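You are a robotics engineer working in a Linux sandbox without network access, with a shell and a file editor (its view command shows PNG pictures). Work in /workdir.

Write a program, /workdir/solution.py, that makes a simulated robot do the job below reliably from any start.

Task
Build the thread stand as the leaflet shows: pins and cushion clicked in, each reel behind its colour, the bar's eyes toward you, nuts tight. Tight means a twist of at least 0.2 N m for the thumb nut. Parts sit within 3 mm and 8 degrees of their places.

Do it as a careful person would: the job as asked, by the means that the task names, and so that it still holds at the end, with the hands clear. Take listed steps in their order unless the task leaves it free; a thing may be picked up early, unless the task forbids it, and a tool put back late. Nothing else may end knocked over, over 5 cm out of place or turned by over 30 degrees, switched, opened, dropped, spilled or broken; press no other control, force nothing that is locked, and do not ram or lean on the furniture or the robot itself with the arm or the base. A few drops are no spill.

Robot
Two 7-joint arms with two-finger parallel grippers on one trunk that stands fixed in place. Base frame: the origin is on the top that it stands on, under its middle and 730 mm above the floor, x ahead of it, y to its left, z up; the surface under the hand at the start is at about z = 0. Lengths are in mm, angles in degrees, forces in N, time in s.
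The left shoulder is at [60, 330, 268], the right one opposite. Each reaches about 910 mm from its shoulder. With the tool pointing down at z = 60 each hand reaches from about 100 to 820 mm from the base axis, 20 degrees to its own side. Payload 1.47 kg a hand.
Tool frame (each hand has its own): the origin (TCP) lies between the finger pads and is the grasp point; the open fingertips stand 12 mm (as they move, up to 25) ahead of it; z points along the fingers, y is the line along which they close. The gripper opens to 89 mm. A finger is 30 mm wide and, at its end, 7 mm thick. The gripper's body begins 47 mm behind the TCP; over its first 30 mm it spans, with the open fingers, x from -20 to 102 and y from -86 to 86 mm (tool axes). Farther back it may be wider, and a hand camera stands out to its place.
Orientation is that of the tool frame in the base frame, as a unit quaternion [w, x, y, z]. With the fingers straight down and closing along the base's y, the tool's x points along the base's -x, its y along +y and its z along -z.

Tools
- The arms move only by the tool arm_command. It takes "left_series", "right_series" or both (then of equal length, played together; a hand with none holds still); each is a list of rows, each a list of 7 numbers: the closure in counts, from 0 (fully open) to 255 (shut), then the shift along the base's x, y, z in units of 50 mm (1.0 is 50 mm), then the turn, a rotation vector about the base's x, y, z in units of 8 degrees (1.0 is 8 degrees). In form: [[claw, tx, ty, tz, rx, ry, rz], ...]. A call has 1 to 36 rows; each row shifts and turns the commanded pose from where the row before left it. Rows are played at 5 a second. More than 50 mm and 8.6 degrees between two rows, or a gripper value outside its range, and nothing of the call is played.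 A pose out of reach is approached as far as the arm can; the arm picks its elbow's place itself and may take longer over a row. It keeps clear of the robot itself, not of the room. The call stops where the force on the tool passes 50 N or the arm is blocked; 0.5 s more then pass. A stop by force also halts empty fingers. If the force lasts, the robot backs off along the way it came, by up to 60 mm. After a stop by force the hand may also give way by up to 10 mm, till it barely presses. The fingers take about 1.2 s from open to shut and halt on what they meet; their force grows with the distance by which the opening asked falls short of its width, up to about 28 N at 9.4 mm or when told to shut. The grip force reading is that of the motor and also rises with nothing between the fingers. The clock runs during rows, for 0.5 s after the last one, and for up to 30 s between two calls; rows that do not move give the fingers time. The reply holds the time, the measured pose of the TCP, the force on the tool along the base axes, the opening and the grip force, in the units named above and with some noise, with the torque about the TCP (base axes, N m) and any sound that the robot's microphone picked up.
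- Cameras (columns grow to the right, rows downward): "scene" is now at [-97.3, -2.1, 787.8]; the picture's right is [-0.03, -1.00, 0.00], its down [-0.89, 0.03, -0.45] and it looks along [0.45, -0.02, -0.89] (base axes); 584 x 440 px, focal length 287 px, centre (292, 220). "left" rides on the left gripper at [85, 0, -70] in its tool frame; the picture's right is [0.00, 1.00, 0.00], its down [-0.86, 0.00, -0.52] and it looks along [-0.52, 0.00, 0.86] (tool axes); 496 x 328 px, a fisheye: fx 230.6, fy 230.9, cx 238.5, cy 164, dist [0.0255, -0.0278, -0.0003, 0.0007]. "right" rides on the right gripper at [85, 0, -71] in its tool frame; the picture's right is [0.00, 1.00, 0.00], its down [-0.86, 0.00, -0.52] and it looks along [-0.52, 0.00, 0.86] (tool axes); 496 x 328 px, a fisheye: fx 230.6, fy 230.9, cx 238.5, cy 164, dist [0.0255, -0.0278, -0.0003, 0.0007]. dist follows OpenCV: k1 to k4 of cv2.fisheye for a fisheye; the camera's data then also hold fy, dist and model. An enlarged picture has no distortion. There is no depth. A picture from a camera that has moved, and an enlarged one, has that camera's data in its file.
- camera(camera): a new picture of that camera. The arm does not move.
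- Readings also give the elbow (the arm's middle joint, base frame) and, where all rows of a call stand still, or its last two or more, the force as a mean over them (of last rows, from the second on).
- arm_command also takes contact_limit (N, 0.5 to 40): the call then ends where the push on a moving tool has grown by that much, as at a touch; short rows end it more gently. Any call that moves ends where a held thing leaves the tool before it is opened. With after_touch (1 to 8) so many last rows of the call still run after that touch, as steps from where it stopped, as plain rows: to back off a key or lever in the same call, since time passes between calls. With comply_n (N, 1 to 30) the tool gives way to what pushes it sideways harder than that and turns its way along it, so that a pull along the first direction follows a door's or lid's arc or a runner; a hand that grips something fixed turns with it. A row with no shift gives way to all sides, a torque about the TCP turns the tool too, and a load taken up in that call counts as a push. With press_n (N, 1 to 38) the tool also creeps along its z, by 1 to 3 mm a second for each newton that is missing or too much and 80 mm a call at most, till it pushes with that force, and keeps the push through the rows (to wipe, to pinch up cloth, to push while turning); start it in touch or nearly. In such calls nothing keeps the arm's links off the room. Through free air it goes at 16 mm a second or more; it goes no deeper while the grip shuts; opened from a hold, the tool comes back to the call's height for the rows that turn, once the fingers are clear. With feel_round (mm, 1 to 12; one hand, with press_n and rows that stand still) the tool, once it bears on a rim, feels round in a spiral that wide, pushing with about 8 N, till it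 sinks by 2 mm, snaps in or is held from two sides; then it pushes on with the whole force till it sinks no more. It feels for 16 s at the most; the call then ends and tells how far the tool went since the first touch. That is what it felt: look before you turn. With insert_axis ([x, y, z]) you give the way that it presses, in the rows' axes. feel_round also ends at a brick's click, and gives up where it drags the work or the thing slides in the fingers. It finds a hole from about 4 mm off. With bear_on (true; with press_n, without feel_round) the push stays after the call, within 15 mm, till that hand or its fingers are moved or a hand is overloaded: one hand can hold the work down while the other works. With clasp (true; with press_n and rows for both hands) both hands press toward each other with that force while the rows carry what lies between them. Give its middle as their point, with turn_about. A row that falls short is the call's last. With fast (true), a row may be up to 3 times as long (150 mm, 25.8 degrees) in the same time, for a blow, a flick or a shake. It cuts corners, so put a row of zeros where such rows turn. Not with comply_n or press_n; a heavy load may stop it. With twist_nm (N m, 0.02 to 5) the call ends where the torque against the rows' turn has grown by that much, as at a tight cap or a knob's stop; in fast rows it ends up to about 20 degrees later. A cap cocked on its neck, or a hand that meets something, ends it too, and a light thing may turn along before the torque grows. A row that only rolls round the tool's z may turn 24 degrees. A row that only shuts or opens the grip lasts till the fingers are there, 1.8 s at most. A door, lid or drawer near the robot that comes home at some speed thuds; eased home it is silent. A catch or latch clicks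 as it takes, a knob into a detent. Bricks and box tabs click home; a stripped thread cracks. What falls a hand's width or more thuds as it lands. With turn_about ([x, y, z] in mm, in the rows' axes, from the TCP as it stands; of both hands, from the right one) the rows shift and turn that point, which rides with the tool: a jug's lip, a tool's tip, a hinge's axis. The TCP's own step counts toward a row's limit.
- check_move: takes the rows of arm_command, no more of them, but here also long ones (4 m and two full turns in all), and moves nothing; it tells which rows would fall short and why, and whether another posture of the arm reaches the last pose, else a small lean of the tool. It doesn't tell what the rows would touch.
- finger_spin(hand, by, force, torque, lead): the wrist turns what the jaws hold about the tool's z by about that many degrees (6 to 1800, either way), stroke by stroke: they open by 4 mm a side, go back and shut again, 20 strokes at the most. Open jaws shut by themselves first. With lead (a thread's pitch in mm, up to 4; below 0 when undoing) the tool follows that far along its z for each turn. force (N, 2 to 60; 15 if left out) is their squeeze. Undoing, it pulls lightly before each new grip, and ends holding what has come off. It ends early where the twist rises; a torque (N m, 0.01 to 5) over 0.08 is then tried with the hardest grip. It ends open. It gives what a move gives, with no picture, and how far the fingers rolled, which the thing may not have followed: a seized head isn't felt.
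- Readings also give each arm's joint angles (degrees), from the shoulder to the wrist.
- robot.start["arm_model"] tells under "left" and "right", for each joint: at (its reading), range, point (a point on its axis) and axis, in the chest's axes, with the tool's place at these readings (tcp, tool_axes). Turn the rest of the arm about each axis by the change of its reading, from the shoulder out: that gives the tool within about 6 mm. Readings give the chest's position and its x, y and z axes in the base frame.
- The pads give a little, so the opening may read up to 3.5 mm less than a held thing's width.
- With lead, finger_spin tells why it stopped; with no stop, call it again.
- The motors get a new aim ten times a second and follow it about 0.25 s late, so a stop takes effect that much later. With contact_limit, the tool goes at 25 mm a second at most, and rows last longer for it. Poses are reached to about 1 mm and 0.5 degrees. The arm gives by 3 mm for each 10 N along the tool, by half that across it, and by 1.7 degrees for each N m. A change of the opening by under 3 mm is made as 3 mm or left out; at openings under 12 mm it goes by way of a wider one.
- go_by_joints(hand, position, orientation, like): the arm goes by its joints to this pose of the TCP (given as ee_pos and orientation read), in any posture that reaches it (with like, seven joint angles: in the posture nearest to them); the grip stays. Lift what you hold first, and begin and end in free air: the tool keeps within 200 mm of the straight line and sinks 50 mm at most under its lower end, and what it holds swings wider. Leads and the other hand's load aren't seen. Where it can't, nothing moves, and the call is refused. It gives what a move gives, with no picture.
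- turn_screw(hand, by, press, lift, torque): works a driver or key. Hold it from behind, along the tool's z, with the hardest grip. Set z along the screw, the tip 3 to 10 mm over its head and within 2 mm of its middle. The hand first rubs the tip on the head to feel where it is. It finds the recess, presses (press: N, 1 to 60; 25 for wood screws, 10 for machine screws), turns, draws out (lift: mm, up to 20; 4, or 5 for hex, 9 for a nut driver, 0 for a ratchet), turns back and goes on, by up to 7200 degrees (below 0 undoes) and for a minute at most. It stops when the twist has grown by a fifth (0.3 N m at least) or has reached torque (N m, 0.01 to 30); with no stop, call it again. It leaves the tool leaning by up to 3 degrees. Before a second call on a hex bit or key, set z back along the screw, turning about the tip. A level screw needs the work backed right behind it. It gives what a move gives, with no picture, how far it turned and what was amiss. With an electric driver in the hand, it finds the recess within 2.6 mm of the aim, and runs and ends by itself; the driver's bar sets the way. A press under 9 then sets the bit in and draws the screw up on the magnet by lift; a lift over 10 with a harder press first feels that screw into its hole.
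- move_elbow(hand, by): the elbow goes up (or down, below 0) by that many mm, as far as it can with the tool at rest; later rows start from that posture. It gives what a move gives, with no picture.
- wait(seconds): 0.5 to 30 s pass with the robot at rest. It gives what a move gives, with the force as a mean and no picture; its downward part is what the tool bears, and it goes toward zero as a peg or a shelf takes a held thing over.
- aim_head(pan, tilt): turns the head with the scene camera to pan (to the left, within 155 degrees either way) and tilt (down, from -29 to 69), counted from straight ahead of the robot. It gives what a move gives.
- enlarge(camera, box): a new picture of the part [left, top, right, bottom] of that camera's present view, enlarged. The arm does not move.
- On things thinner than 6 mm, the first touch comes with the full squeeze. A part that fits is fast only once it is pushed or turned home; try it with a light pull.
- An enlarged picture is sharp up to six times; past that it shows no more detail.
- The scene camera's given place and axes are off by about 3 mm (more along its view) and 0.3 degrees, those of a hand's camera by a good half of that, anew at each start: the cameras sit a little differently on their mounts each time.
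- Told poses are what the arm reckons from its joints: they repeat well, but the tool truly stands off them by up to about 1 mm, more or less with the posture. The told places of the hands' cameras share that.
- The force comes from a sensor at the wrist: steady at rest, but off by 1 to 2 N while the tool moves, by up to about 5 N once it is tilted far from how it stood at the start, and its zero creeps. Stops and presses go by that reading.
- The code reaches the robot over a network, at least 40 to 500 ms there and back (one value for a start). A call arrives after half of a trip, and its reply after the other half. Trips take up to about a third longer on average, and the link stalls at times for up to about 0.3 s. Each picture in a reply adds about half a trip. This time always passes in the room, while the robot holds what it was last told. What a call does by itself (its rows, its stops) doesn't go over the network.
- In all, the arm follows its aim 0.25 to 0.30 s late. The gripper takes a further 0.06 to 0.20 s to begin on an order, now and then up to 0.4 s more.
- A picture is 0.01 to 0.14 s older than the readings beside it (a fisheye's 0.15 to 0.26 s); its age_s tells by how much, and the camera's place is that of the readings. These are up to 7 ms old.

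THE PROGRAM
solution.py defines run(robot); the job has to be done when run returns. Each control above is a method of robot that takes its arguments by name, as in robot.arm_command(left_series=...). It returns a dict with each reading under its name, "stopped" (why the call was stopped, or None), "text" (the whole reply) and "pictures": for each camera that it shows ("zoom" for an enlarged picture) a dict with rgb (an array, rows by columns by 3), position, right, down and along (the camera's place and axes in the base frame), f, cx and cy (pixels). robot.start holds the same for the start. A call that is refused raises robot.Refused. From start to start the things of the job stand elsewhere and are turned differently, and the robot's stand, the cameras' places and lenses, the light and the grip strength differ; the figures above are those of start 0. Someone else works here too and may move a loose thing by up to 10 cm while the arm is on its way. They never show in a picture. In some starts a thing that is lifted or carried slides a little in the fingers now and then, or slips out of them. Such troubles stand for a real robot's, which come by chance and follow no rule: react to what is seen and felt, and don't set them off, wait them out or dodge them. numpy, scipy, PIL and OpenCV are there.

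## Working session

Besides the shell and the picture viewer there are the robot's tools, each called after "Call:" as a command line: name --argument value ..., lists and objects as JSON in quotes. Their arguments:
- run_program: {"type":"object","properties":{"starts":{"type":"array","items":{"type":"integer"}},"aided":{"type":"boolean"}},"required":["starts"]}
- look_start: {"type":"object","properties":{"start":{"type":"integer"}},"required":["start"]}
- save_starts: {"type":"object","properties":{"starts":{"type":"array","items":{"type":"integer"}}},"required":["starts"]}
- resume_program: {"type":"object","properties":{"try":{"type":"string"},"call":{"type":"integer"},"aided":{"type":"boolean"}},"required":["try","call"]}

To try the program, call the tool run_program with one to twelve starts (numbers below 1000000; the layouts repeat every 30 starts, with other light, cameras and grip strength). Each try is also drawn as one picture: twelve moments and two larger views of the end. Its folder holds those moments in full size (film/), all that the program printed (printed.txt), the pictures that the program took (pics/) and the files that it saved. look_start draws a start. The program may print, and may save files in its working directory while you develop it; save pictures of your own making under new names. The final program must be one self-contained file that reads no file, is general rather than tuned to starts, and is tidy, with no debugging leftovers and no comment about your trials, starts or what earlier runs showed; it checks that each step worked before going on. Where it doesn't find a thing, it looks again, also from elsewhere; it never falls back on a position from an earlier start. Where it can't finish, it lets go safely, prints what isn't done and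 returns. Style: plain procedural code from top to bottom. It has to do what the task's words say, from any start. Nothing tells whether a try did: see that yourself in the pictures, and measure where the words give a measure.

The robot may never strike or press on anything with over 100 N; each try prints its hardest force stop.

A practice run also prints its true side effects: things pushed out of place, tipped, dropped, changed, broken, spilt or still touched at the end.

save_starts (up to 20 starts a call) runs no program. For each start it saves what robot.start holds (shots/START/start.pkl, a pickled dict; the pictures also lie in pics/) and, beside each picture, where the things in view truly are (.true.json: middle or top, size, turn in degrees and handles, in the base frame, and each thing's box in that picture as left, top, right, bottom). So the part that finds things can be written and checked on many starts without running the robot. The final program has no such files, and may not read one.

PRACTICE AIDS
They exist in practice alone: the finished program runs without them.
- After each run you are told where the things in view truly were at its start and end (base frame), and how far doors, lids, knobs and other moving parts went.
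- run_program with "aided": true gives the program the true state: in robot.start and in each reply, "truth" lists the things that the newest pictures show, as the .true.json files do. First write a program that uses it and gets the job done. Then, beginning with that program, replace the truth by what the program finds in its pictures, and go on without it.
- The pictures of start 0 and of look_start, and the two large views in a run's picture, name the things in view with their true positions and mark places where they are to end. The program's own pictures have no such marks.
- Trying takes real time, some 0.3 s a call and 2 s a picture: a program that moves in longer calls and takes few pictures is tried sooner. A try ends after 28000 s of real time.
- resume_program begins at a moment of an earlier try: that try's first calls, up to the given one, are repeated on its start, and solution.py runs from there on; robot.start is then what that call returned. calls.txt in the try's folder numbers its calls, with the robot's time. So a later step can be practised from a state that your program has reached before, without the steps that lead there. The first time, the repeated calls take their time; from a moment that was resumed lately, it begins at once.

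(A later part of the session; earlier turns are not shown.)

```bash
cd /workdir; ls; wc -l src/*.py; cat dev/mk.sh; cat src/a_head.py src/b_shapes.py
```

```text
clean_036.py
dev
pics
runs
shots
solution.py
src
src_019
src_020
src_023
src_026
src_030
src_036
start0
  111 src/a_head.py
   80 src/b_shapes.py
  167 src/c_move.py
  255 src/d_see.py
  150 src/e_base.py
  207 src/f_find.py
  432 src/g_hand.py
   55 src/h_run.py
 1457 total
#!/bin/bash
# mk.sh [dev file ...] : sources + optional practice files
cd /workdir; cat src/[a-z]_*.py "$@" > solution.py; python -c "import ast;ast.parse(open('solution.py').read())"; python -m pyflakes solution.py 2>/dev/null | head; wc -l solution.py
"""Build the thread stand: base facing the robot, pins, reels, thimble, cushion, bar, nuts.

Lengths are in mm and angles in degrees. Things are found by laying the outline of their known
shape over the edges in a picture: roughly in the scene camera, then closely in a hand camera.
"""
import cv2
import numpy as np
from scipy.optimize import least_squares, linear_sum_assignment
from scipy.spatial.transform import Rotation

UP = np.array([0.0, 0.0, 1.0])
LEVEL = np.eye(3)
SIDE = {'left': 1, 'right': -1}
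OTHER = {'left': 'right', 'right': 'left'}
TIP = 24.7           # from the TCP to the fingertips
WRIST = 240.0        # from the TCP back to the wrist
FOLDED = 232.0       # how near to its shoulder the wrist of a low hand can come
TRAVEL = 205.0       # TCP height that clears the posts and keeps the wrist under the wall cabinet
COLUMNS = [(0, 0, 40), (60, 330, 70), (60, -330, 70)]    # the robot's mast and shoulders: x, y, radius
TABLE = (70, -520), (590, 520)    # the part of the table where things are looked for
MEETING = np.array([330.0, 0.0, 265.0])    # where one hand passes a part to the other

# The base in its own frame: x along it, y from the colour dots toward the posts, z from the table.
DECK = 16.0
ROW = [-107.5 + 43 * k for k in range(6)]
DOTS = np.array([(x, -57, DECK) for x in ROW])
HOLES = np.array([(x, -30, DECK) for x in ROW])
CUSHION_HOLE = np.array([-40, 42, DECK])
PEG_FOOT = np.array([45, 42, DECK])
POST_FEET = np.array([(-115, 42, DECK), (115, 42, DECK)])
LAY_BY = np.array([0, -120, 0])    # clear table before the base
BAR_HOLES = np.array([(-115, 0, 6), (115, 0, 6)])    # in the bar's own frame
CORNERS = np.array([(-135, -68, DECK), (135, -68, DECK), (135, 68, DECK), (-135, 68, DECK)])

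# For each kind of part, in the leaflet's order: its width in the grip, how far the fingers open for it, how far over
# its middle the TCP takes it, half its height, how far over its seat it begins to enter, and its seats on the base.
PARTS = {
    'pin': {'width': 6, 'opening': 17, 'grip': 4, 'half': 37, 'entry': 11, 'seats': HOLES + 26 * UP},
    'reel': {'width': 28.5, 'opening': 43, 'grip': 20, 'half': 24, 'entry': 61, 'seats': HOLES + 26 * UP},
    'thimble': {'width': 17.5, 'opening': 28, 'grip': 23, 'half': 11, 'entry': 14, 'seats': [PEG_FOOT + 11 * UP]},
    'cushion': {'width': 40, 'opening': 55, 'grip': 18, 'half': 22, 'entry': 11, 'seats': [CUSHION_HOLE + 11 * UP]},
    'bar': {'width': 18, 'opening': 40, 'grip': 20, 'half': 6, 'entry': 22, 'seats': [POST_FEET.mean(0) + 95 * UP]},
    'nut': {'width': 26, 'opening': 39, 'grip': 19.5, 'half': 8, 'entry': 10, 'seats': POST_FEET + 109 * UP},
}

# For each turned part: the height of its middle as it stands ready and, for a grip that leaves its top free,
# how far along it from its middle the fingers reach and its width there.
FALLS = {
    'pin': {'standing': 44, 'foot': 15, 'width': 6},
    'reel': {'standing': 29, 'foot': -6, 'width': 28.5},
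    'thimble': {'standing': 13, 'foot': -4, 'width': 18.5},
    'cushion': {'standing': 29, 'foot': -13, 'width': 6},
    'nut': {'standing': 14, 'foot': -4, 'width': 12},
}

state = {}           # the robot, its latest reading, the cameras' corrections, the base's pose
aims = {}            # for each hand, the pose and the closure that it was last told
things = []          # the loose parts as last seen
seats = []           # the parts' places on the base, in the leaflet's order


# ---------------------------------------------------------------- geometry

def spin(vector):
    """The rotation matrix of a rotation vector."""
    return Rotation.from_rotvec(vector, degrees=True).as_matrix()


def turn_between(rot, other):
    """The rotation vector that takes one rotation matrix to the other."""
    return Rotation.from_matrix(other @ rot.T).as_rotvec(degrees=True)


def heading(way):
    return float(np.degrees(np.arctan2(way[1], way[0])))


def wrap(angle):
    return (angle + 180) % 360 - 180


def tool_rot(yaw, lean=0.0):
    """The tool pointing down, then yawed (0: camera toward the robot) and leant (above 0: camera up)."""
    return spin(yaw * UP) @ np.diag([-1.0, 1.0, -1.0]) @ spin([0, lean, 0])


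def on_base(points):
    """Points of the base's own frame in the robot's frame."""
    place, rot = state['base']
    return place + np.asarray(points, float) @ rot.T


def ring(radius, centre, spacing=1.5):
    """Points and tangents of a level circle."""
    angle = np.linspace(0, 2 * np.pi, max(10, int(2 * np.pi * radius / spacing)), endpoint=False)
    c, s = np.cos(angle), np.sin(angle)
    return np.stack([centre[0] + radius * c, centre[1] + radius * s, centre[2] + 0 * c, -s, c, 0 * c], 1)


def line(start, end, spacing=1.5):
    """Points and tangents of a straight edge."""
    way = np.subtract(end, start)
    count = max(1, round(np.linalg.norm(way) / spacing))
    points = start + (np.arange(count)[:, None] + 0.5) / count * way
    return np.hstack([points, np.tile(way / np.linalg.norm(way), (count, 1))])


def polygon(corners, spacing):
    return np.vstack([line(a, b, spacing) for a, b in zip(corners, np.roll(corners, -1, 0))])


# ---------------------------------------------------------------- shapes
# A turned part has a profile of (radius, height) about its middle and the rims that show as edges;
# any other has a wire of edge points. 'skin' is a ring on which its colour is read.

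SHAPES = {
    'pin': {'profile': [(2, -37), (2.9, -36), (2.9, -26), (6.05, -26), (6.05, -23.15), (3, -23.15), (3, 33.7), (1.5, 37)],
            'rims': [(6.05, -23.15), (1.5, 37)], 'skin': (5, -23.15)},
    'reel': {'profile': [(13.65, -24), (14.55, -22.85), (14.55, -19.95), (13.65, -18.8), (13, -18.8),
                         (13, 18.8), (13.65, 18.8), (14.55, 19.95), (14.55, 22.85), (13.65, 24)],
             'rims': [(13, -18.8), (3.75, 24)], 'skin': (13, -6)},
    'cushion': {'profile': [(2.9, -22), (2.9, -11), (20, -11), (20, 1.15), (19, 1.15), (19.2, 7.4), (16.25, 13.8),
                            (10, 19.5), (3, 22)], 'rims': [(19, 1.15)], 'skin': (17.7, 10.6)},
    'thimble': {'profile': [(9.5, -11), (9.5, -8.9), (8.95, -7.9), (8.2, 7), (5.55, 11)],
                'rims': [(5.55, 11), (9.5, -11), (7.1, -11)], 'skin': (8.55, 0)},
    'nut': {'profile': [(6, -8), (6, -3), (13.25, -3), (13.25, 7)], 'skin': (8, 7),
            'rims': [(13.25, 7), (3.25, 7), (6, -8), (3.25, -8)]},
    'bar': {'wire': np.vstack([polygon([(-130, -9, 6), (130, -9, 6), (130, 9, 6), (-130, 9, 6)], 4)]
                              + [ring(3.6, hole, 1) for hole in BAR_HOLES]
                              + [ring(r, (x, -12.3, 1)) for x in ROW for r in (3.1, 4.7)]), 'skin': (5, 6)},
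    'base': {'wire': np.vstack([polygon(CORNERS, 8)] + [ring(6.2, dot) for dot in DOTS]
                               + [ring(3.1, hole) for hole in (*HOLES, CUSHION_HOLE)]),
             'fixtures': [('post', POST_FEET[0]), ('post', POST_FEET[1]), ('peg', PEG_FOOT)]},
    'fingers': {'wire': np.vstack([line((15, side * y, low), (15, side * y, high), 1) for side in (-1, 1)
                                   for y, low, high in ((6.5, 7, 23), (11.8, -14, 5))])},
    'dot': {'wire': ring(6.2, (0, 0, 0))},
    'hole': {'wire': ring(3.6, (0, 0, 0))},
    'peg': {'profile': [(6, 0), (6, 9.55), (4.05, 13.9)], 'rims': [(4.05, 13.9)]},
    'post': {'profile': [(6.5, 0), (6.5, 88.9), (3, 88.9), (3, 109.2), (2.1, 111)], 'rims': [(6.5, 88.9), (2.1, 111)]},
}


def unhidden(shape, points, eye):
    """Which of these points on a turned part the eye sees; all in the part's own frame."""
    radii, heights = np.array(shape['profile'], float).T
    way = (eye - points) / np.linalg.norm(eye - points, axis=1, keepdims=True)
    path = points[:, None] + way[:, None] * np.geomspace(0.7, 100, 26)[:, None]
    return ~(np.hypot(path[..., 0], path[..., 1]) < np.interp(path[..., 2], heights, radii, 0, 0) - 0.1).any(1)


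def turned_edges(shape, eye):
    """The rims and the silhouette of a turned part, in its own frame."""
    profile = np.array([(0, shape['profile'][0][1])] + shape['profile'] + [(0, shape['profile'][-1][1])], float)
    slopes = np.diff(profile, axis=0)
    reach, bearing = max(np.hypot(*eye[:2]), 1e-6), np.arctan2(eye[1], eye[0])
    edges = [ring(r, (0, 0, z)) for r, z in shape['rims']]
    for k, ((r, z), (dr, dz)) in enumerate(zip(profile[1:-1], slopes[1:])):
        cosine = (r + dr / max(dz, 1e-6) * (eye[2] - z)) / reach
        if dz > 0.3 and abs(cosine) < 1:
            for angle in (bearing - np.arccos(cosine), bearing + np.arccos(cosine)):
                out = np.array([np.cos(angle), np.sin(angle), 0])
                edges.append(line(r * out + z * UP, (r + dr) * out + (z + dz) * UP))
        if r > 0 and (r, z) not in shape['rims'] and slopes[k, 0] * dz > slopes[k, 1] * dr:
            corner = ring(r, (0, 0, z))
            outward = corner[:, :2] @ eye[:2] / r - r
            facing = [rise * outward - run * (eye[2] - z) > 0 for run, rise in slopes[k:k + 2]]
            edges.append(corner[facing[0] != facing[1]])
    edges = np.vstack(edges)
    return edges[unhidden(shape, edges[:, :3], eye)]


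def outline(kind, place, rot, eye):
    """Points and tangents of the edges that a thing shows to the eye; on the base, seated parts hide some."""
    shape, eye = SHAPES[kind], (eye - place) @ rot
    edges = shape['wire'] if 'wire' in shape else turned_edges(shape, eye)
    for fixture, foot in shape.get('fixtures', []):
        edges = np.vstack([edges, turned_edges(SHAPES[fixture], eye - foot)[::2] + [*foot, 0, 0, 0]])
    for seat in seats if kind == 'base' else []:
        if seat['done'] and seat['kind'] != 'bar':
            edges = edges[unhidden(SHAPES[seat['kind']], edges[:, :3] - seat['at'], eye - seat['at'])]
    return place + edges[:, :3] @ rot.T, edges[:, 3:] @ rot.T


def surface(kind, place, rot):
    """Points on a thing that a hand must keep clear of."""
    shape = SHAPES[kind]
    edges = shape['wire'] if 'wire' in shape else np.vstack([ring(r, (0, 0, z), 3) for r, z in shape['profile']])
    return np.vstack([place + edges[:, :3] @ rot.T]
                     + [surface(fixture, place + rot @ foot, rot) for fixture, foot in shape.get('fixtures', [])])
```

```bash
cd /workdir; cat src/c_move.py src/d_see.py
```

```text
# ---------------------------------------------------------------- moving

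def call(control, **arguments):
    reply = getattr(state['robot'], control)(**arguments)
    if 'left_ee_pos' in reply:
        state['reading'] = reply
        state['clicked'] |= any(sound in str(reply.get('heard')) for sound in ('snap', 'click'))
    return reply


def tool_pose(hand):
    w, x, y, z = state['reading'][hand + '_orientation']
    return np.array(state['reading'][hand + '_ee_pos'], float), Rotation.from_quat([x, y, z, w]).as_matrix()


def finger_gap(hand):
    return state['reading'][hand + '_finger_gap']


def load_on(hand):
    return -state['reading'][hand + '_contact_force'][2]


def closure(gap):
    return float(np.interp(gap, [0, 6, 12, 22.4, 36.7, 54, 72, 88.7], [255, 235, 220, 190, 150, 100, 50, 0]))


def from_shoulder(hand, place):
    return np.subtract(place[:2], [60, 330 * SIDE[hand]])


def wrist_shift(hand, place):
    """How the wrist would have to shift from over this place to be neither too near its shoulder nor under the wall cabinet."""
    way = from_shoulder(hand, place)
    return way * max(0, FOLDED / np.linalg.norm(way) - 1) - [max(0, place[0] - state['farthest'] - 10), 0]


def wrist_strain(hand, place, yaw):
    """About how far the last joint stands from the middle of its range at this pose."""
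    return abs(wrap(SIDE[hand] * (yaw - heading(from_shoulder(hand, place))) + 172))


def posture(hand, place, rot):
    """About the joint angles of this pose when the elbow is up."""
    way = from_shoulder(hand, place - WRIST * rot[:, 2])
    reach, forearm = np.linalg.norm(way), spin(heading(way) * UP) @ spin([0, 105, 0])
    twist, bend, roll = Rotation.from_matrix(forearm.T @ rot @ spin(180 * UP)).as_euler('ZYZ', degrees=True)
    return np.array([heading(way), 0.19 * reach - 89, 0, 184 - 0.17 * reach, twist, bend, roll]) * np.resize([-SIDE[hand], 1], 7)


def take_aim(hand):
    """Go on from where the tool is, after it was stopped or has moved by itself."""
    place, rot = tool_pose(hand)
    yaw = heading(rot[:, 1]) - 90
    aims[hand].update(place=place, rot=rot, yaw=yaw, lean=float(np.degrees(np.arctan2(rot[2, 0], -rot[2, 2]))))


def rows_to(hand, place, yaw=None, lean=None, step=40.0, count=None):
    """The rows of a straight move from the hand's aim; the aim moves on to its end."""
    aim = aims[hand]
    start = np.array([*aim['place'], aim['yaw'], aim['lean']])
    way = np.array([*place, aim['yaw'] if yaw is None else yaw, aim['lean'] if lean is None else lean]) - start
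    way[3] = wrap(way[3])
    askew = turn_between(tool_rot(*start[3:]), aim['rot'])
    count = count or int(max(np.linalg.norm(way[:3]) / step, (np.hypot(*way[3:]) + np.linalg.norm(askew)) / 7)) + 1
    rows = []
    for k in range(1, count + 1):
        pose = start + way * k / count
        rot = spin(askew * (1 - k / count)) @ tool_rot(*pose[3:])
        rows.append([aim['claw']] + (way[:3] / count / 50).tolist() + (turn_between(aim['rot'], rot) / 8).tolist())
        aim.update(place=pose[:3], rot=rot, yaw=pose[3], lean=pose[4])
    return rows


def still(hand, count):
    return [[aims[hand]['claw'], 0, 0, 0, 0, 0, 0]] * count


def play(series, **options):
    """Play rows on one hand or both, and let the tools come to rest. True if they got to their aims."""
    length = max(len(rows) for rows in series.values()) + 2
    series = {hand: rows + still(hand, length - len(rows)) for hand, rows in series.items()}
    for first in range(0, length, 36):
        stopped = call('arm_command', **{hand + '_series': rows[first:first + 36] for hand, rows in series.items()},
                       **options)['stopped']
        if stopped:
            break
    arrived = not stopped
    for hand in series:
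        place, rot = tool_pose(hand)
        astray = np.linalg.norm(place - aims[hand]['place']) > 10 or np.linalg.norm(turn_between(rot, aims[hand]['rot'])) > 5
        if stopped or astray:
            take_aim(hand)
            arrived = False
    return arrived


def move(hand, place, yaw=None, lean=None, step=40.0, **options):
    return play({hand: rows_to(hand, place, yaw, lean, step)}, **options)


def swing(hand, place, yaw, lean=0.0, detour=True):
    """Go through free air by the joints, which keeps the elbow up and off the side wall; if need be by way of the resting place."""
    rot = tool_rot(yaw, lean)
    if place[0] - WRIST * rot[0, 2] > state['farthest'] + 25:
        return False
    try:
        call('go_by_joints', hand=hand, position=[float(v) for v in place], like=posture(hand, place, rot).tolist(),
             orientation=np.roll(Rotation.from_matrix(rot).as_quat(), 1).tolist())
    except state['robot'].Refused:
        return detour and swing(hand, rest_place(hand), 90 * SIDE[hand], 0, False) and swing(hand, place, yaw, lean, False)
    take_aim(hand)
    return np.linalg.norm(aims[hand]['place'] - place) < 5 and abs(wrap(aims[hand]['yaw'] - yaw)) < 3


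def rise(hand, height):
    place = aims[hand]['place']
    return place[2] > height - 5 or move(hand, [*place[:2], height])


def travel(hand, place, yaw, lean=0.0, height=TRAVEL):
    """Up, across and down till a touch; a short way is gone at the height of its end."""
    if np.linalg.norm((place - aims[hand]['place'])[:2]) < 20 and abs(wrap(yaw - aims[hand]['yaw'])) < 15:
        return rise(hand, place[2]) and move(hand, place, yaw, lean, contact_limit=8)
    return (rise(hand, height) and swing(hand, np.array([*place[:2], max(height, place[2])]), yaw, lean)
            and (place[2] >= height or move(hand, place, yaw, lean, contact_limit=8)))


def settle(hand):
    """Take out what the tool stands off its aim."""
    for _ in range(2):
        place, rot = tool_pose(hand)
        miss = aims[hand]['place'] - place
        turn = turn_between(rot, aims[hand]['rot'])
        if np.linalg.norm(miss[:2]) < 0.7 and np.abs(turn).max() < 0.3:
            return
        row = [aims[hand]['claw']] + (0.8 * miss / 50).tolist() + (0.8 * turn / 8).tolist()
        call('arm_command', **{hand + '_series': [row] + still(hand, 2)})


def set_gap(gap, *hands):
    for hand in hands:
        aims[hand]['claw'] = closure(gap)
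    call('arm_command', **{hand + '_series': still(hand, 3) for hand in hands})


def rest_place(hand, out=0):
    return np.array([330, (365 + out) * SIDE[hand], 230.0])


def park(*hands, out=0):
    """Take the hands aside, out of the scene camera's view of the work; farther out, they leave all room to the other."""
    return all([travel(hand, rest_place(hand, out), 90 * SIDE[hand]) for hand in hands
                if np.linalg.norm(aims[hand]['place'] - rest_place(hand, out)) > 5])


def unfold_arms():
    """Bring both arms aside: the left elbow passes low under the wall cabinet, the right keeps off the side wall."""
    elbow = state['reading']['left_elbow']
    if elbow[0] > 130 and elbow[2] > 450:
        call('move_elbow', hand='left', by=440 - elbow[2])
        take_aim('left')
    move('left', [*aims['left']['place'][:2], min(aims['left']['place'][2], 240)], step=25)
    move('left', rest_place('left'), step=25)
    return all(swing(hand, rest_place(hand), 90 * SIDE[hand]) for hand in SIDE)


# ---------------------------------------------------------------- seeing

def note_cameras():
    """Keep each camera's lens and where it sits: the scene camera in the room, the others on their tools."""
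    state['cameras'] = {}
    for name, raw in state['reading']['pictures'].items():
        place, rot = tool_pose(name) if name in SIDE else (np.zeros(3), LEVEL)
        state['cameras'][name] = {
            'eye': (raw['position'] - place) @ rot, 'axes': rot.T @ np.array([raw['right'], raw['down'], raw['along']]).T,
            'f': raw['f'], 'centre': np.array([raw['cx'], raw['cy']]), 'size': np.array(raw['rgb'].shape[1::-1]),
            'error': np.zeros(6)}


def corrected(pic, error):
    """The picture with its camera shifted and turned in its own axes."""
    return dict(pic, eye=pic['eye'] + pic['axes'] @ error[:3], axes=pic['axes'] @ spin(error[3:]))


def look(name, points, margin):
    """An enlarged picture that holds these points and the margin round them, as far as the camera sees them."""
    camera = state['cameras'][name]
    place, rot = tool_pose(name) if name in SIDE else (np.zeros(3), LEVEL)
    seen = ((np.atleast_2d(points) - place) @ rot - camera['eye']) @ camera['axes']
    seen = (seen[:, None] + margin * np.array([[1, 0, 0], [-1, 0, 0], [0, 1, 0], [0, -1, 0]])).reshape(-1, 3)
    off = np.hypot(seen[:, 0], seen[:, 1]) + 1e-9
    scale = np.arctan2(off, seen[:, 2]) / off if name in SIDE else 1 / seen[:, 2]
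    pixels = camera['centre'] + camera['f'] * seen[:, :2] * scale[:, None]
    low, high = np.clip(pixels.min(0), 0, camera['size'] - 30), np.clip(pixels.max(0), 30, camera['size'])
    raw = call('enlarge', camera=name, box=[int(v) for v in (*low, *high)])['pictures']['zoom']
    return corrected({'rgb': raw['rgb'].astype(np.float32), 'eye': place + rot @ camera['eye'], 'axes': rot @ camera['axes'],
                      'f': raw['f'], 'centre': np.array([raw['cx'], raw['cy']], float), 'fields': {},
                      'fingers': (place, rot, finger_gap(name)) if name in SIDE else None}, camera['error'])


def project(pic, points):
    seen = (points - pic['eye']) @ pic['axes']
    return pic['centre'] + pic['f'] * seen[..., :2] / np.maximum(seen[..., 2:], 1.0)


def in_view(pic, pixels):
    return ((pixels > 3) & (pixels < np.array(pic['rgb'].shape[1::-1]) - 3)).all(-1)


def open_outline(pic, kind, place, rot):
    """A thing's outline without what the fingers of the camera's own hand hide or touch."""
    points, tangents = outline(kind, place, rot, pic['eye'])
    seen = np.ones(len(points), bool)
    if pic['fingers']:
        tcp, axes, gap = pic['fingers']
        eye, ends = (pic['eye'] - tcp) @ axes, (points - tcp) @ axes
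        for x in (15, 5, -5, -15):
            share = np.minimum((eye[0] - x) / np.maximum(eye[0] - ends[:, 0], 1e-3), 1)
            across, y, z = (eye + share[:, None] * (ends - eye)).T
            out = np.abs(y) - gap / 2
            seen &= ((across > 15.5) | (z > TIP) | (out < np.interp(z, [-30, -19, -18], [10, 3, -0.5]))
                     | (out > np.interp(z, [-40, -16, 6, 7], [45, 13, 13, 7])))
    return (points[seen], tangents[seen]) if seen.sum() > 5 else (points, tangents)


def sample(image, pixels):
    """The image's values at these pixels, zero outside it."""
    grid = (pixels.astype(np.float32) - 0.5).reshape(-1, pixels.shape[-2], 2)
    return cv2.remap(image, grid, None, cv2.INTER_LINEAR).reshape(pixels.shape[:-1] + image.shape[2:])


def gradients(pic, blur):
    """The colour structure tensor: xx, yy and xy."""
    smooth = cv2.GaussianBlur(np.log(pic['rgb'] + 15), (0, 0), blur)
    gx, gy = cv2.Sobel(smooth, -1, 1, 0), cv2.Sobel(smooth, -1, 0, 1)
    return (gx * gx).sum(2), (gy * gy).sum(2), (gx * gy).sum(2)


def edge_response(pic, blur, pixels, normals):
    """How clearly the picture shows edges with these normals at these pixels: 1 at best, below 0 across them."""
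    if blur not in pic['fields']:
        xx, yy, xy = gradients(pic, blur)
        noise = 3 * np.percentile(xx + yy, 35) + (0.06 / blur) ** 2
        around = 0.35 * (xx + yy) + 0.65 * cv2.GaussianBlur(xx + yy, (0, 0), 2.0 * blur) + noise
        pic['fields'][blur] = (np.dstack([xx - yy, 2 * xy]) / (1.6 * around[..., None])).astype(np.float32)
    field, (nx, ny) = sample(pic['fields'][blur], pixels), normals.T
    return field[..., 0] * (nx * nx - ny * ny) + field[..., 1] * 2 * nx * ny


def edge_pixels(pic, points, tangents):
    """The pixels of edge points, and the normals of the edges there."""
    pixels = project(pic, points)
    along = project(pic, points + 0.1 * tangents) - pixels
    return pixels, along[:, ::-1] * [1, -1] / (np.linalg.norm(along, axis=1, keepdims=True) + 1e-9)


def edge_matches(pic, kind, place, rot, reach):
    """The thing's edge points in its own frame; for each, the best edge within reach, its normal and a weight."""
    points, tangents = open_outline(pic, kind, place, rot)
    pixels, normals = edge_pixels(pic, points, tangents)
    steps = np.arange(-reach, reach + 0.1, 0.25)[:, None]
    response = np.maximum(edge_response(pic, 1.0, pixels + steps[..., None] * normals, normals), 1e-3)
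    best = (response * (1 - 0.5 * (steps / reach) ** 2)).argmax(0)
    mass = (np.abs(steps - steps[best, 0]) <= 1.25) * response ** 2
    weight = 2 * np.clip(response[best, np.arange(len(best))] - 0.15, 0, 0.5) * in_view(pic, pixels)
    return (points - place) @ rot, pixels + ((mass * steps).sum(0) / mass.sum(0))[:, None] * normals, normals, weight


def edge_misfit(pic, place, rot, matches):
    points, pixels, normals, weight = matches
    return weight * ((project(pic, place + points @ rot.T) - pixels) * normals).sum(1)


def all_round(found, normals):
    """The mean of the responses along an outline, lowered where its edges of one direction show less than the rest."""
    weights = (normals @ np.array([[1, 0.707, 0, -0.707], [0, 0.707, 1, 0.707]])) ** 6 + 0.02
    return 0.4 * found.mean(-1) + 0.6 * (found @ weights / weights.sum(0)).min(-1)


def likeness(pic, kind, place, rot):
    """The share of a thing's outline that the picture shows; much of it may be hidden only if it is large or held."""
    pixels, normals = edge_pixels(pic, *open_outline(pic, kind, place, rot))
    shown = in_view(pic, pixels)
    if not shown.any():
        return 0.0
    found = np.clip(edge_response(pic, 1.0, pixels, normals) / 0.8, -0.3, 1)[shown]
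    partly = pic.get('holding') or 'wire' in SHAPES[kind]
    needed = min(150, (0.33 if partly else 0.8) * len(outline(kind, place, rot, pic['eye'])[0]))
    return float((found.mean() if partly else all_round(found, normals[shown])) * min(1, len(found) / needed))


def fit(pic, kind, place, rot, slack, frame=LEVEL, reaches=(4, 3, 2, 2)):
    """Pull a thing's pose onto the edges; slack is how far it may be off along and about the axes of frame."""
    def moved(change):
        return place + frame @ (change * slack)[:3], spin(frame @ (change * slack)[3:]) @ rot

    def misfit(change):
        off = edge_misfit(pic, *moved(change), matches)
        return np.concatenate([off / (1 + (off / (0.15 * reach)) ** 2) ** 0.25, change])

    change = np.zeros(6)
    for reach in reaches:
        matches = edge_matches(pic, kind, *moved(change), reach)
        change = least_squares(misfit, change, max_nfev=10).x
    place, rot = moved(change)
    return {'kind': kind, 'place': place, 'rot': rot, 'score': likeness(pic, kind, place, rot)}


def best_of(fits):
    return max(fits, key=lambda thing: thing['score'], default={'score': 0})


def scan(pic, kind, rot, places, step):
    """The rough likeness of a thing at each of some places that lie close together, a step apart."""
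    middle = places.mean(0)
    points, tangents = open_outline(pic, kind, middle, rot)
    thinned = slice(None, None, max(1, len(points) // (200 if 'wire' in SHAPES[kind] else 70)))
    points, tangents = points[thinned], tangents[thinned]
    blur = max(1.0, round(0.5 * step * pic['f'] / np.linalg.norm(middle - pic['eye'])))
    normals = edge_pixels(pic, points, tangents)[1]
    found = np.clip(edge_response(pic, blur, project(pic, places[:, None] + (points - middle)), normals), -0.3, 0.8)
    return found.mean(1) if pic.get('holding') or 'wire' in SHAPES[kind] else all_round(found, normals)


def search(pic, kind, poses, low, high, step, count):
    """The likeliest poses of a thing, one for each spot, in a patch of the table; poses are (height, rotation)."""
    grid = np.stack(np.meshgrid(np.arange(low[0], high[0], step), np.arange(low[1], high[1], step), [0.0]), -1)[:, :, 0]
    busy = (notable(pic, grid + poses[0][0] * UP) > 0.1) | (kind == 'base')
    scores, which = np.zeros(busy.shape, np.float32), np.zeros(busy.shape, int)
    tiles = np.where(busy, ((grid - [*low, 0]) // 90) @ [1, 100, 0], -1)
    for tile in np.unique(tiles[busy]):
        cells = tiles == tile
        found = np.array([scan(pic, kind, rot, grid[cells] + height * UP, step) for height, rot in poses])
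        scores[cells], which[cells] = found.max(0), found.argmax(0)
    peaks = np.argwhere((scores >= cv2.dilate(scores, np.ones((7, 7)))) & (scores > 0.1))
    peaks = sorted(map(tuple, peaks), key=lambda cell: -scores[cell])[:count]
    return [(grid[cell] + poses[which[cell]][0] * UP, poses[which[cell]][1]) for cell in peaks]


def search_by_marks(pic, kind, height, mark, row, apart):
    """The likeliest level poses of a thing that has a row of round marks, from pairs of them so many apart."""
    spots = [place for place, _ in search(pic, mark, [(height + row[0][2], LEVEL)], *TABLE, 1.5, 30)]
    poses = []
    for a in spots:
        for b in spots:
            if abs(np.linalg.norm(b - a) - (row[apart][0] - row[0][0])) < 6:
                rot = spin(heading(b - a) * UP)
                poses += [((a + b - rot @ pair) / 2, rot) for pair in row[:-apart] + row[apart:]]
    return sorted(poses, key=lambda pose: -scan(pic, kind, pose[1], pose[0][None], 3)[0])[:6]


def notable(pic, points):
    """Near 1 within 12 mm of an edge, else near 0."""
    xx, yy, _ = gradients(pic, 1.0)
    marked = xx + yy > 12 * np.percentile(xx + yy, 35)
    width = int(24 * pic['f'] / np.linalg.norm(points.reshape(-1, 3).mean(0) - pic['eye'])) | 1
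    return sample(cv2.dilate(marked.astype(np.float32), np.ones((width, width))), project(pic, points))


def change_from(earlier, pic):
    """A picture of what has changed since an earlier one of the same view."""
    ratio = (pic['rgb'] + 15) / (earlier['rgb'] + 15)
    return dict(pic, rgb=115 * ratio / np.median(ratio, axis=(0, 1)) - 15, fields={}, now=pic, earlier=earlier)


def changed_patches(change, known):
    """The middle of each part-sized patch in a picture of changes, outside the outlines of these things."""
    marked = (np.abs(np.log((change['rgb'] + 15) / 115)).max(2) > 0.25).astype(np.uint8)
    for thing in known:
        hull = cv2.convexHull(project(change, surface(thing['kind'], thing['place'], thing['rot'])).astype(np.int32))
        cv2.fillConvexPoly(marked, hull, 0)
        cv2.polylines(marked, [hull], True, 0, 9)
    boxes, middles = cv2.connectedComponentsWithStats(cv2.dilate(cv2.erode(marked, np.ones((3, 3))), np.ones((7, 7))))[2:]
    rays = np.column_stack([(middles + 0.5 - change['centre']) / change['f'], np.ones(len(middles))]) @ change['axes'].T
    depths = (14 - change['eye'][2]) / rays[:, 2]
    areas = boxes[:, cv2.CC_STAT_AREA] * (depths / change['f']) ** 2
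    return (change['eye'] + depths[:, None] * rays)[(areas > 120) & (areas < 5000)]


def streak(pic, middles, axes, along, inside, outside):
    """For many poses of a rod and some places along it: how much the colours inside it differ from those on both sides, 0 to 1."""
    across = np.cross(axes, middles - pic['eye'])
    sideways = project(pic, middles + across / np.linalg.norm(across, axis=1, keepdims=True)) - project(pic, middles)
    centres = project(pic, middles[:, None] + np.outer(along, np.ones(3)) * axes[:, None])
    pixels = centres[:, :, None] + np.array([-outside, outside, *inside])[:, None] * sideways[:, None, None]
    colours = np.log(sample(pic['rgb'], pixels.reshape(len(middles), -1, 2)) + 15).reshape(*pixels.shape[:3], 3)
    left, right, within = np.split(colours, [1, 2], axis=2)
    contrast = np.min([np.abs(within - ground).max(3) for ground in (left, right, (left + right) / 2)], axis=0).mean(2)
    return np.where(in_view(pic, pixels).all(2), contrast ** 2 / (contrast ** 2 + 0.04), 0.4)


def pin_likeness(pic, middles, axes):
    """A lying pin mirrors the room and has no clear outline: it shows as a streak of its length with a collar near one end."""
    shaft = streak(pic, middles, axes, [-35, -31, *range(-17, 36, 6), 35, -44, -40, 40, 44], (-1.7, 0, 1.7), 4.5)
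    collar = streak(pic, middles, axes, [-24.5, 24.5], (-4.6, 4.6), 7.5)
    return shaft[:, :-4].mean(1) - 0.4 * shaft[:, -4:].mean(1) + 0.12 * (collar[:, 0] - collar[:, 1])


def tint(pic, points):
    """The colour at these points whatever the brightness: red against green, and yellow against blue."""
    red, green, blue = np.log(np.median(sample(pic['rgb'], project(pic, points)), axis=0) + 15)
    return np.array([red - green, (red + green) / 2 - blue])


def bareness(pic, place):
    """Near 1 where a small thing is ringed by one even colour, and lower amid clutter."""
    circle = ring(21 * pic['f'] / np.linalg.norm(place - pic['eye']), (*project(pic, place), 0), 3)[:, :2]
    colours = np.log(sample(cv2.GaussianBlur(pic['rgb'], (0, 0), 1.5), circle) + 15)
    change = colours - np.median(colours, axis=0)
    return float(np.mean(np.exp(-(change.mean(1) / 0.25) ** 2 - (change.std(1) / 0.046) ** 2)))


def skin_tint(pic, thing):
    shape = SHAPES[thing['kind']]
    points = ring(shape['skin'][0], (0, 0, shape['skin'][1]))[:, :3]
    if 'profile' in shape:
        seen = unhidden(shape, points, (pic['eye'] - thing['place']) @ thing['rot'])
        points = points[seen] if seen.any() else points
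    return tint(pic.get('now', pic), thing['place'] + points @ thing['rot'].T)
```

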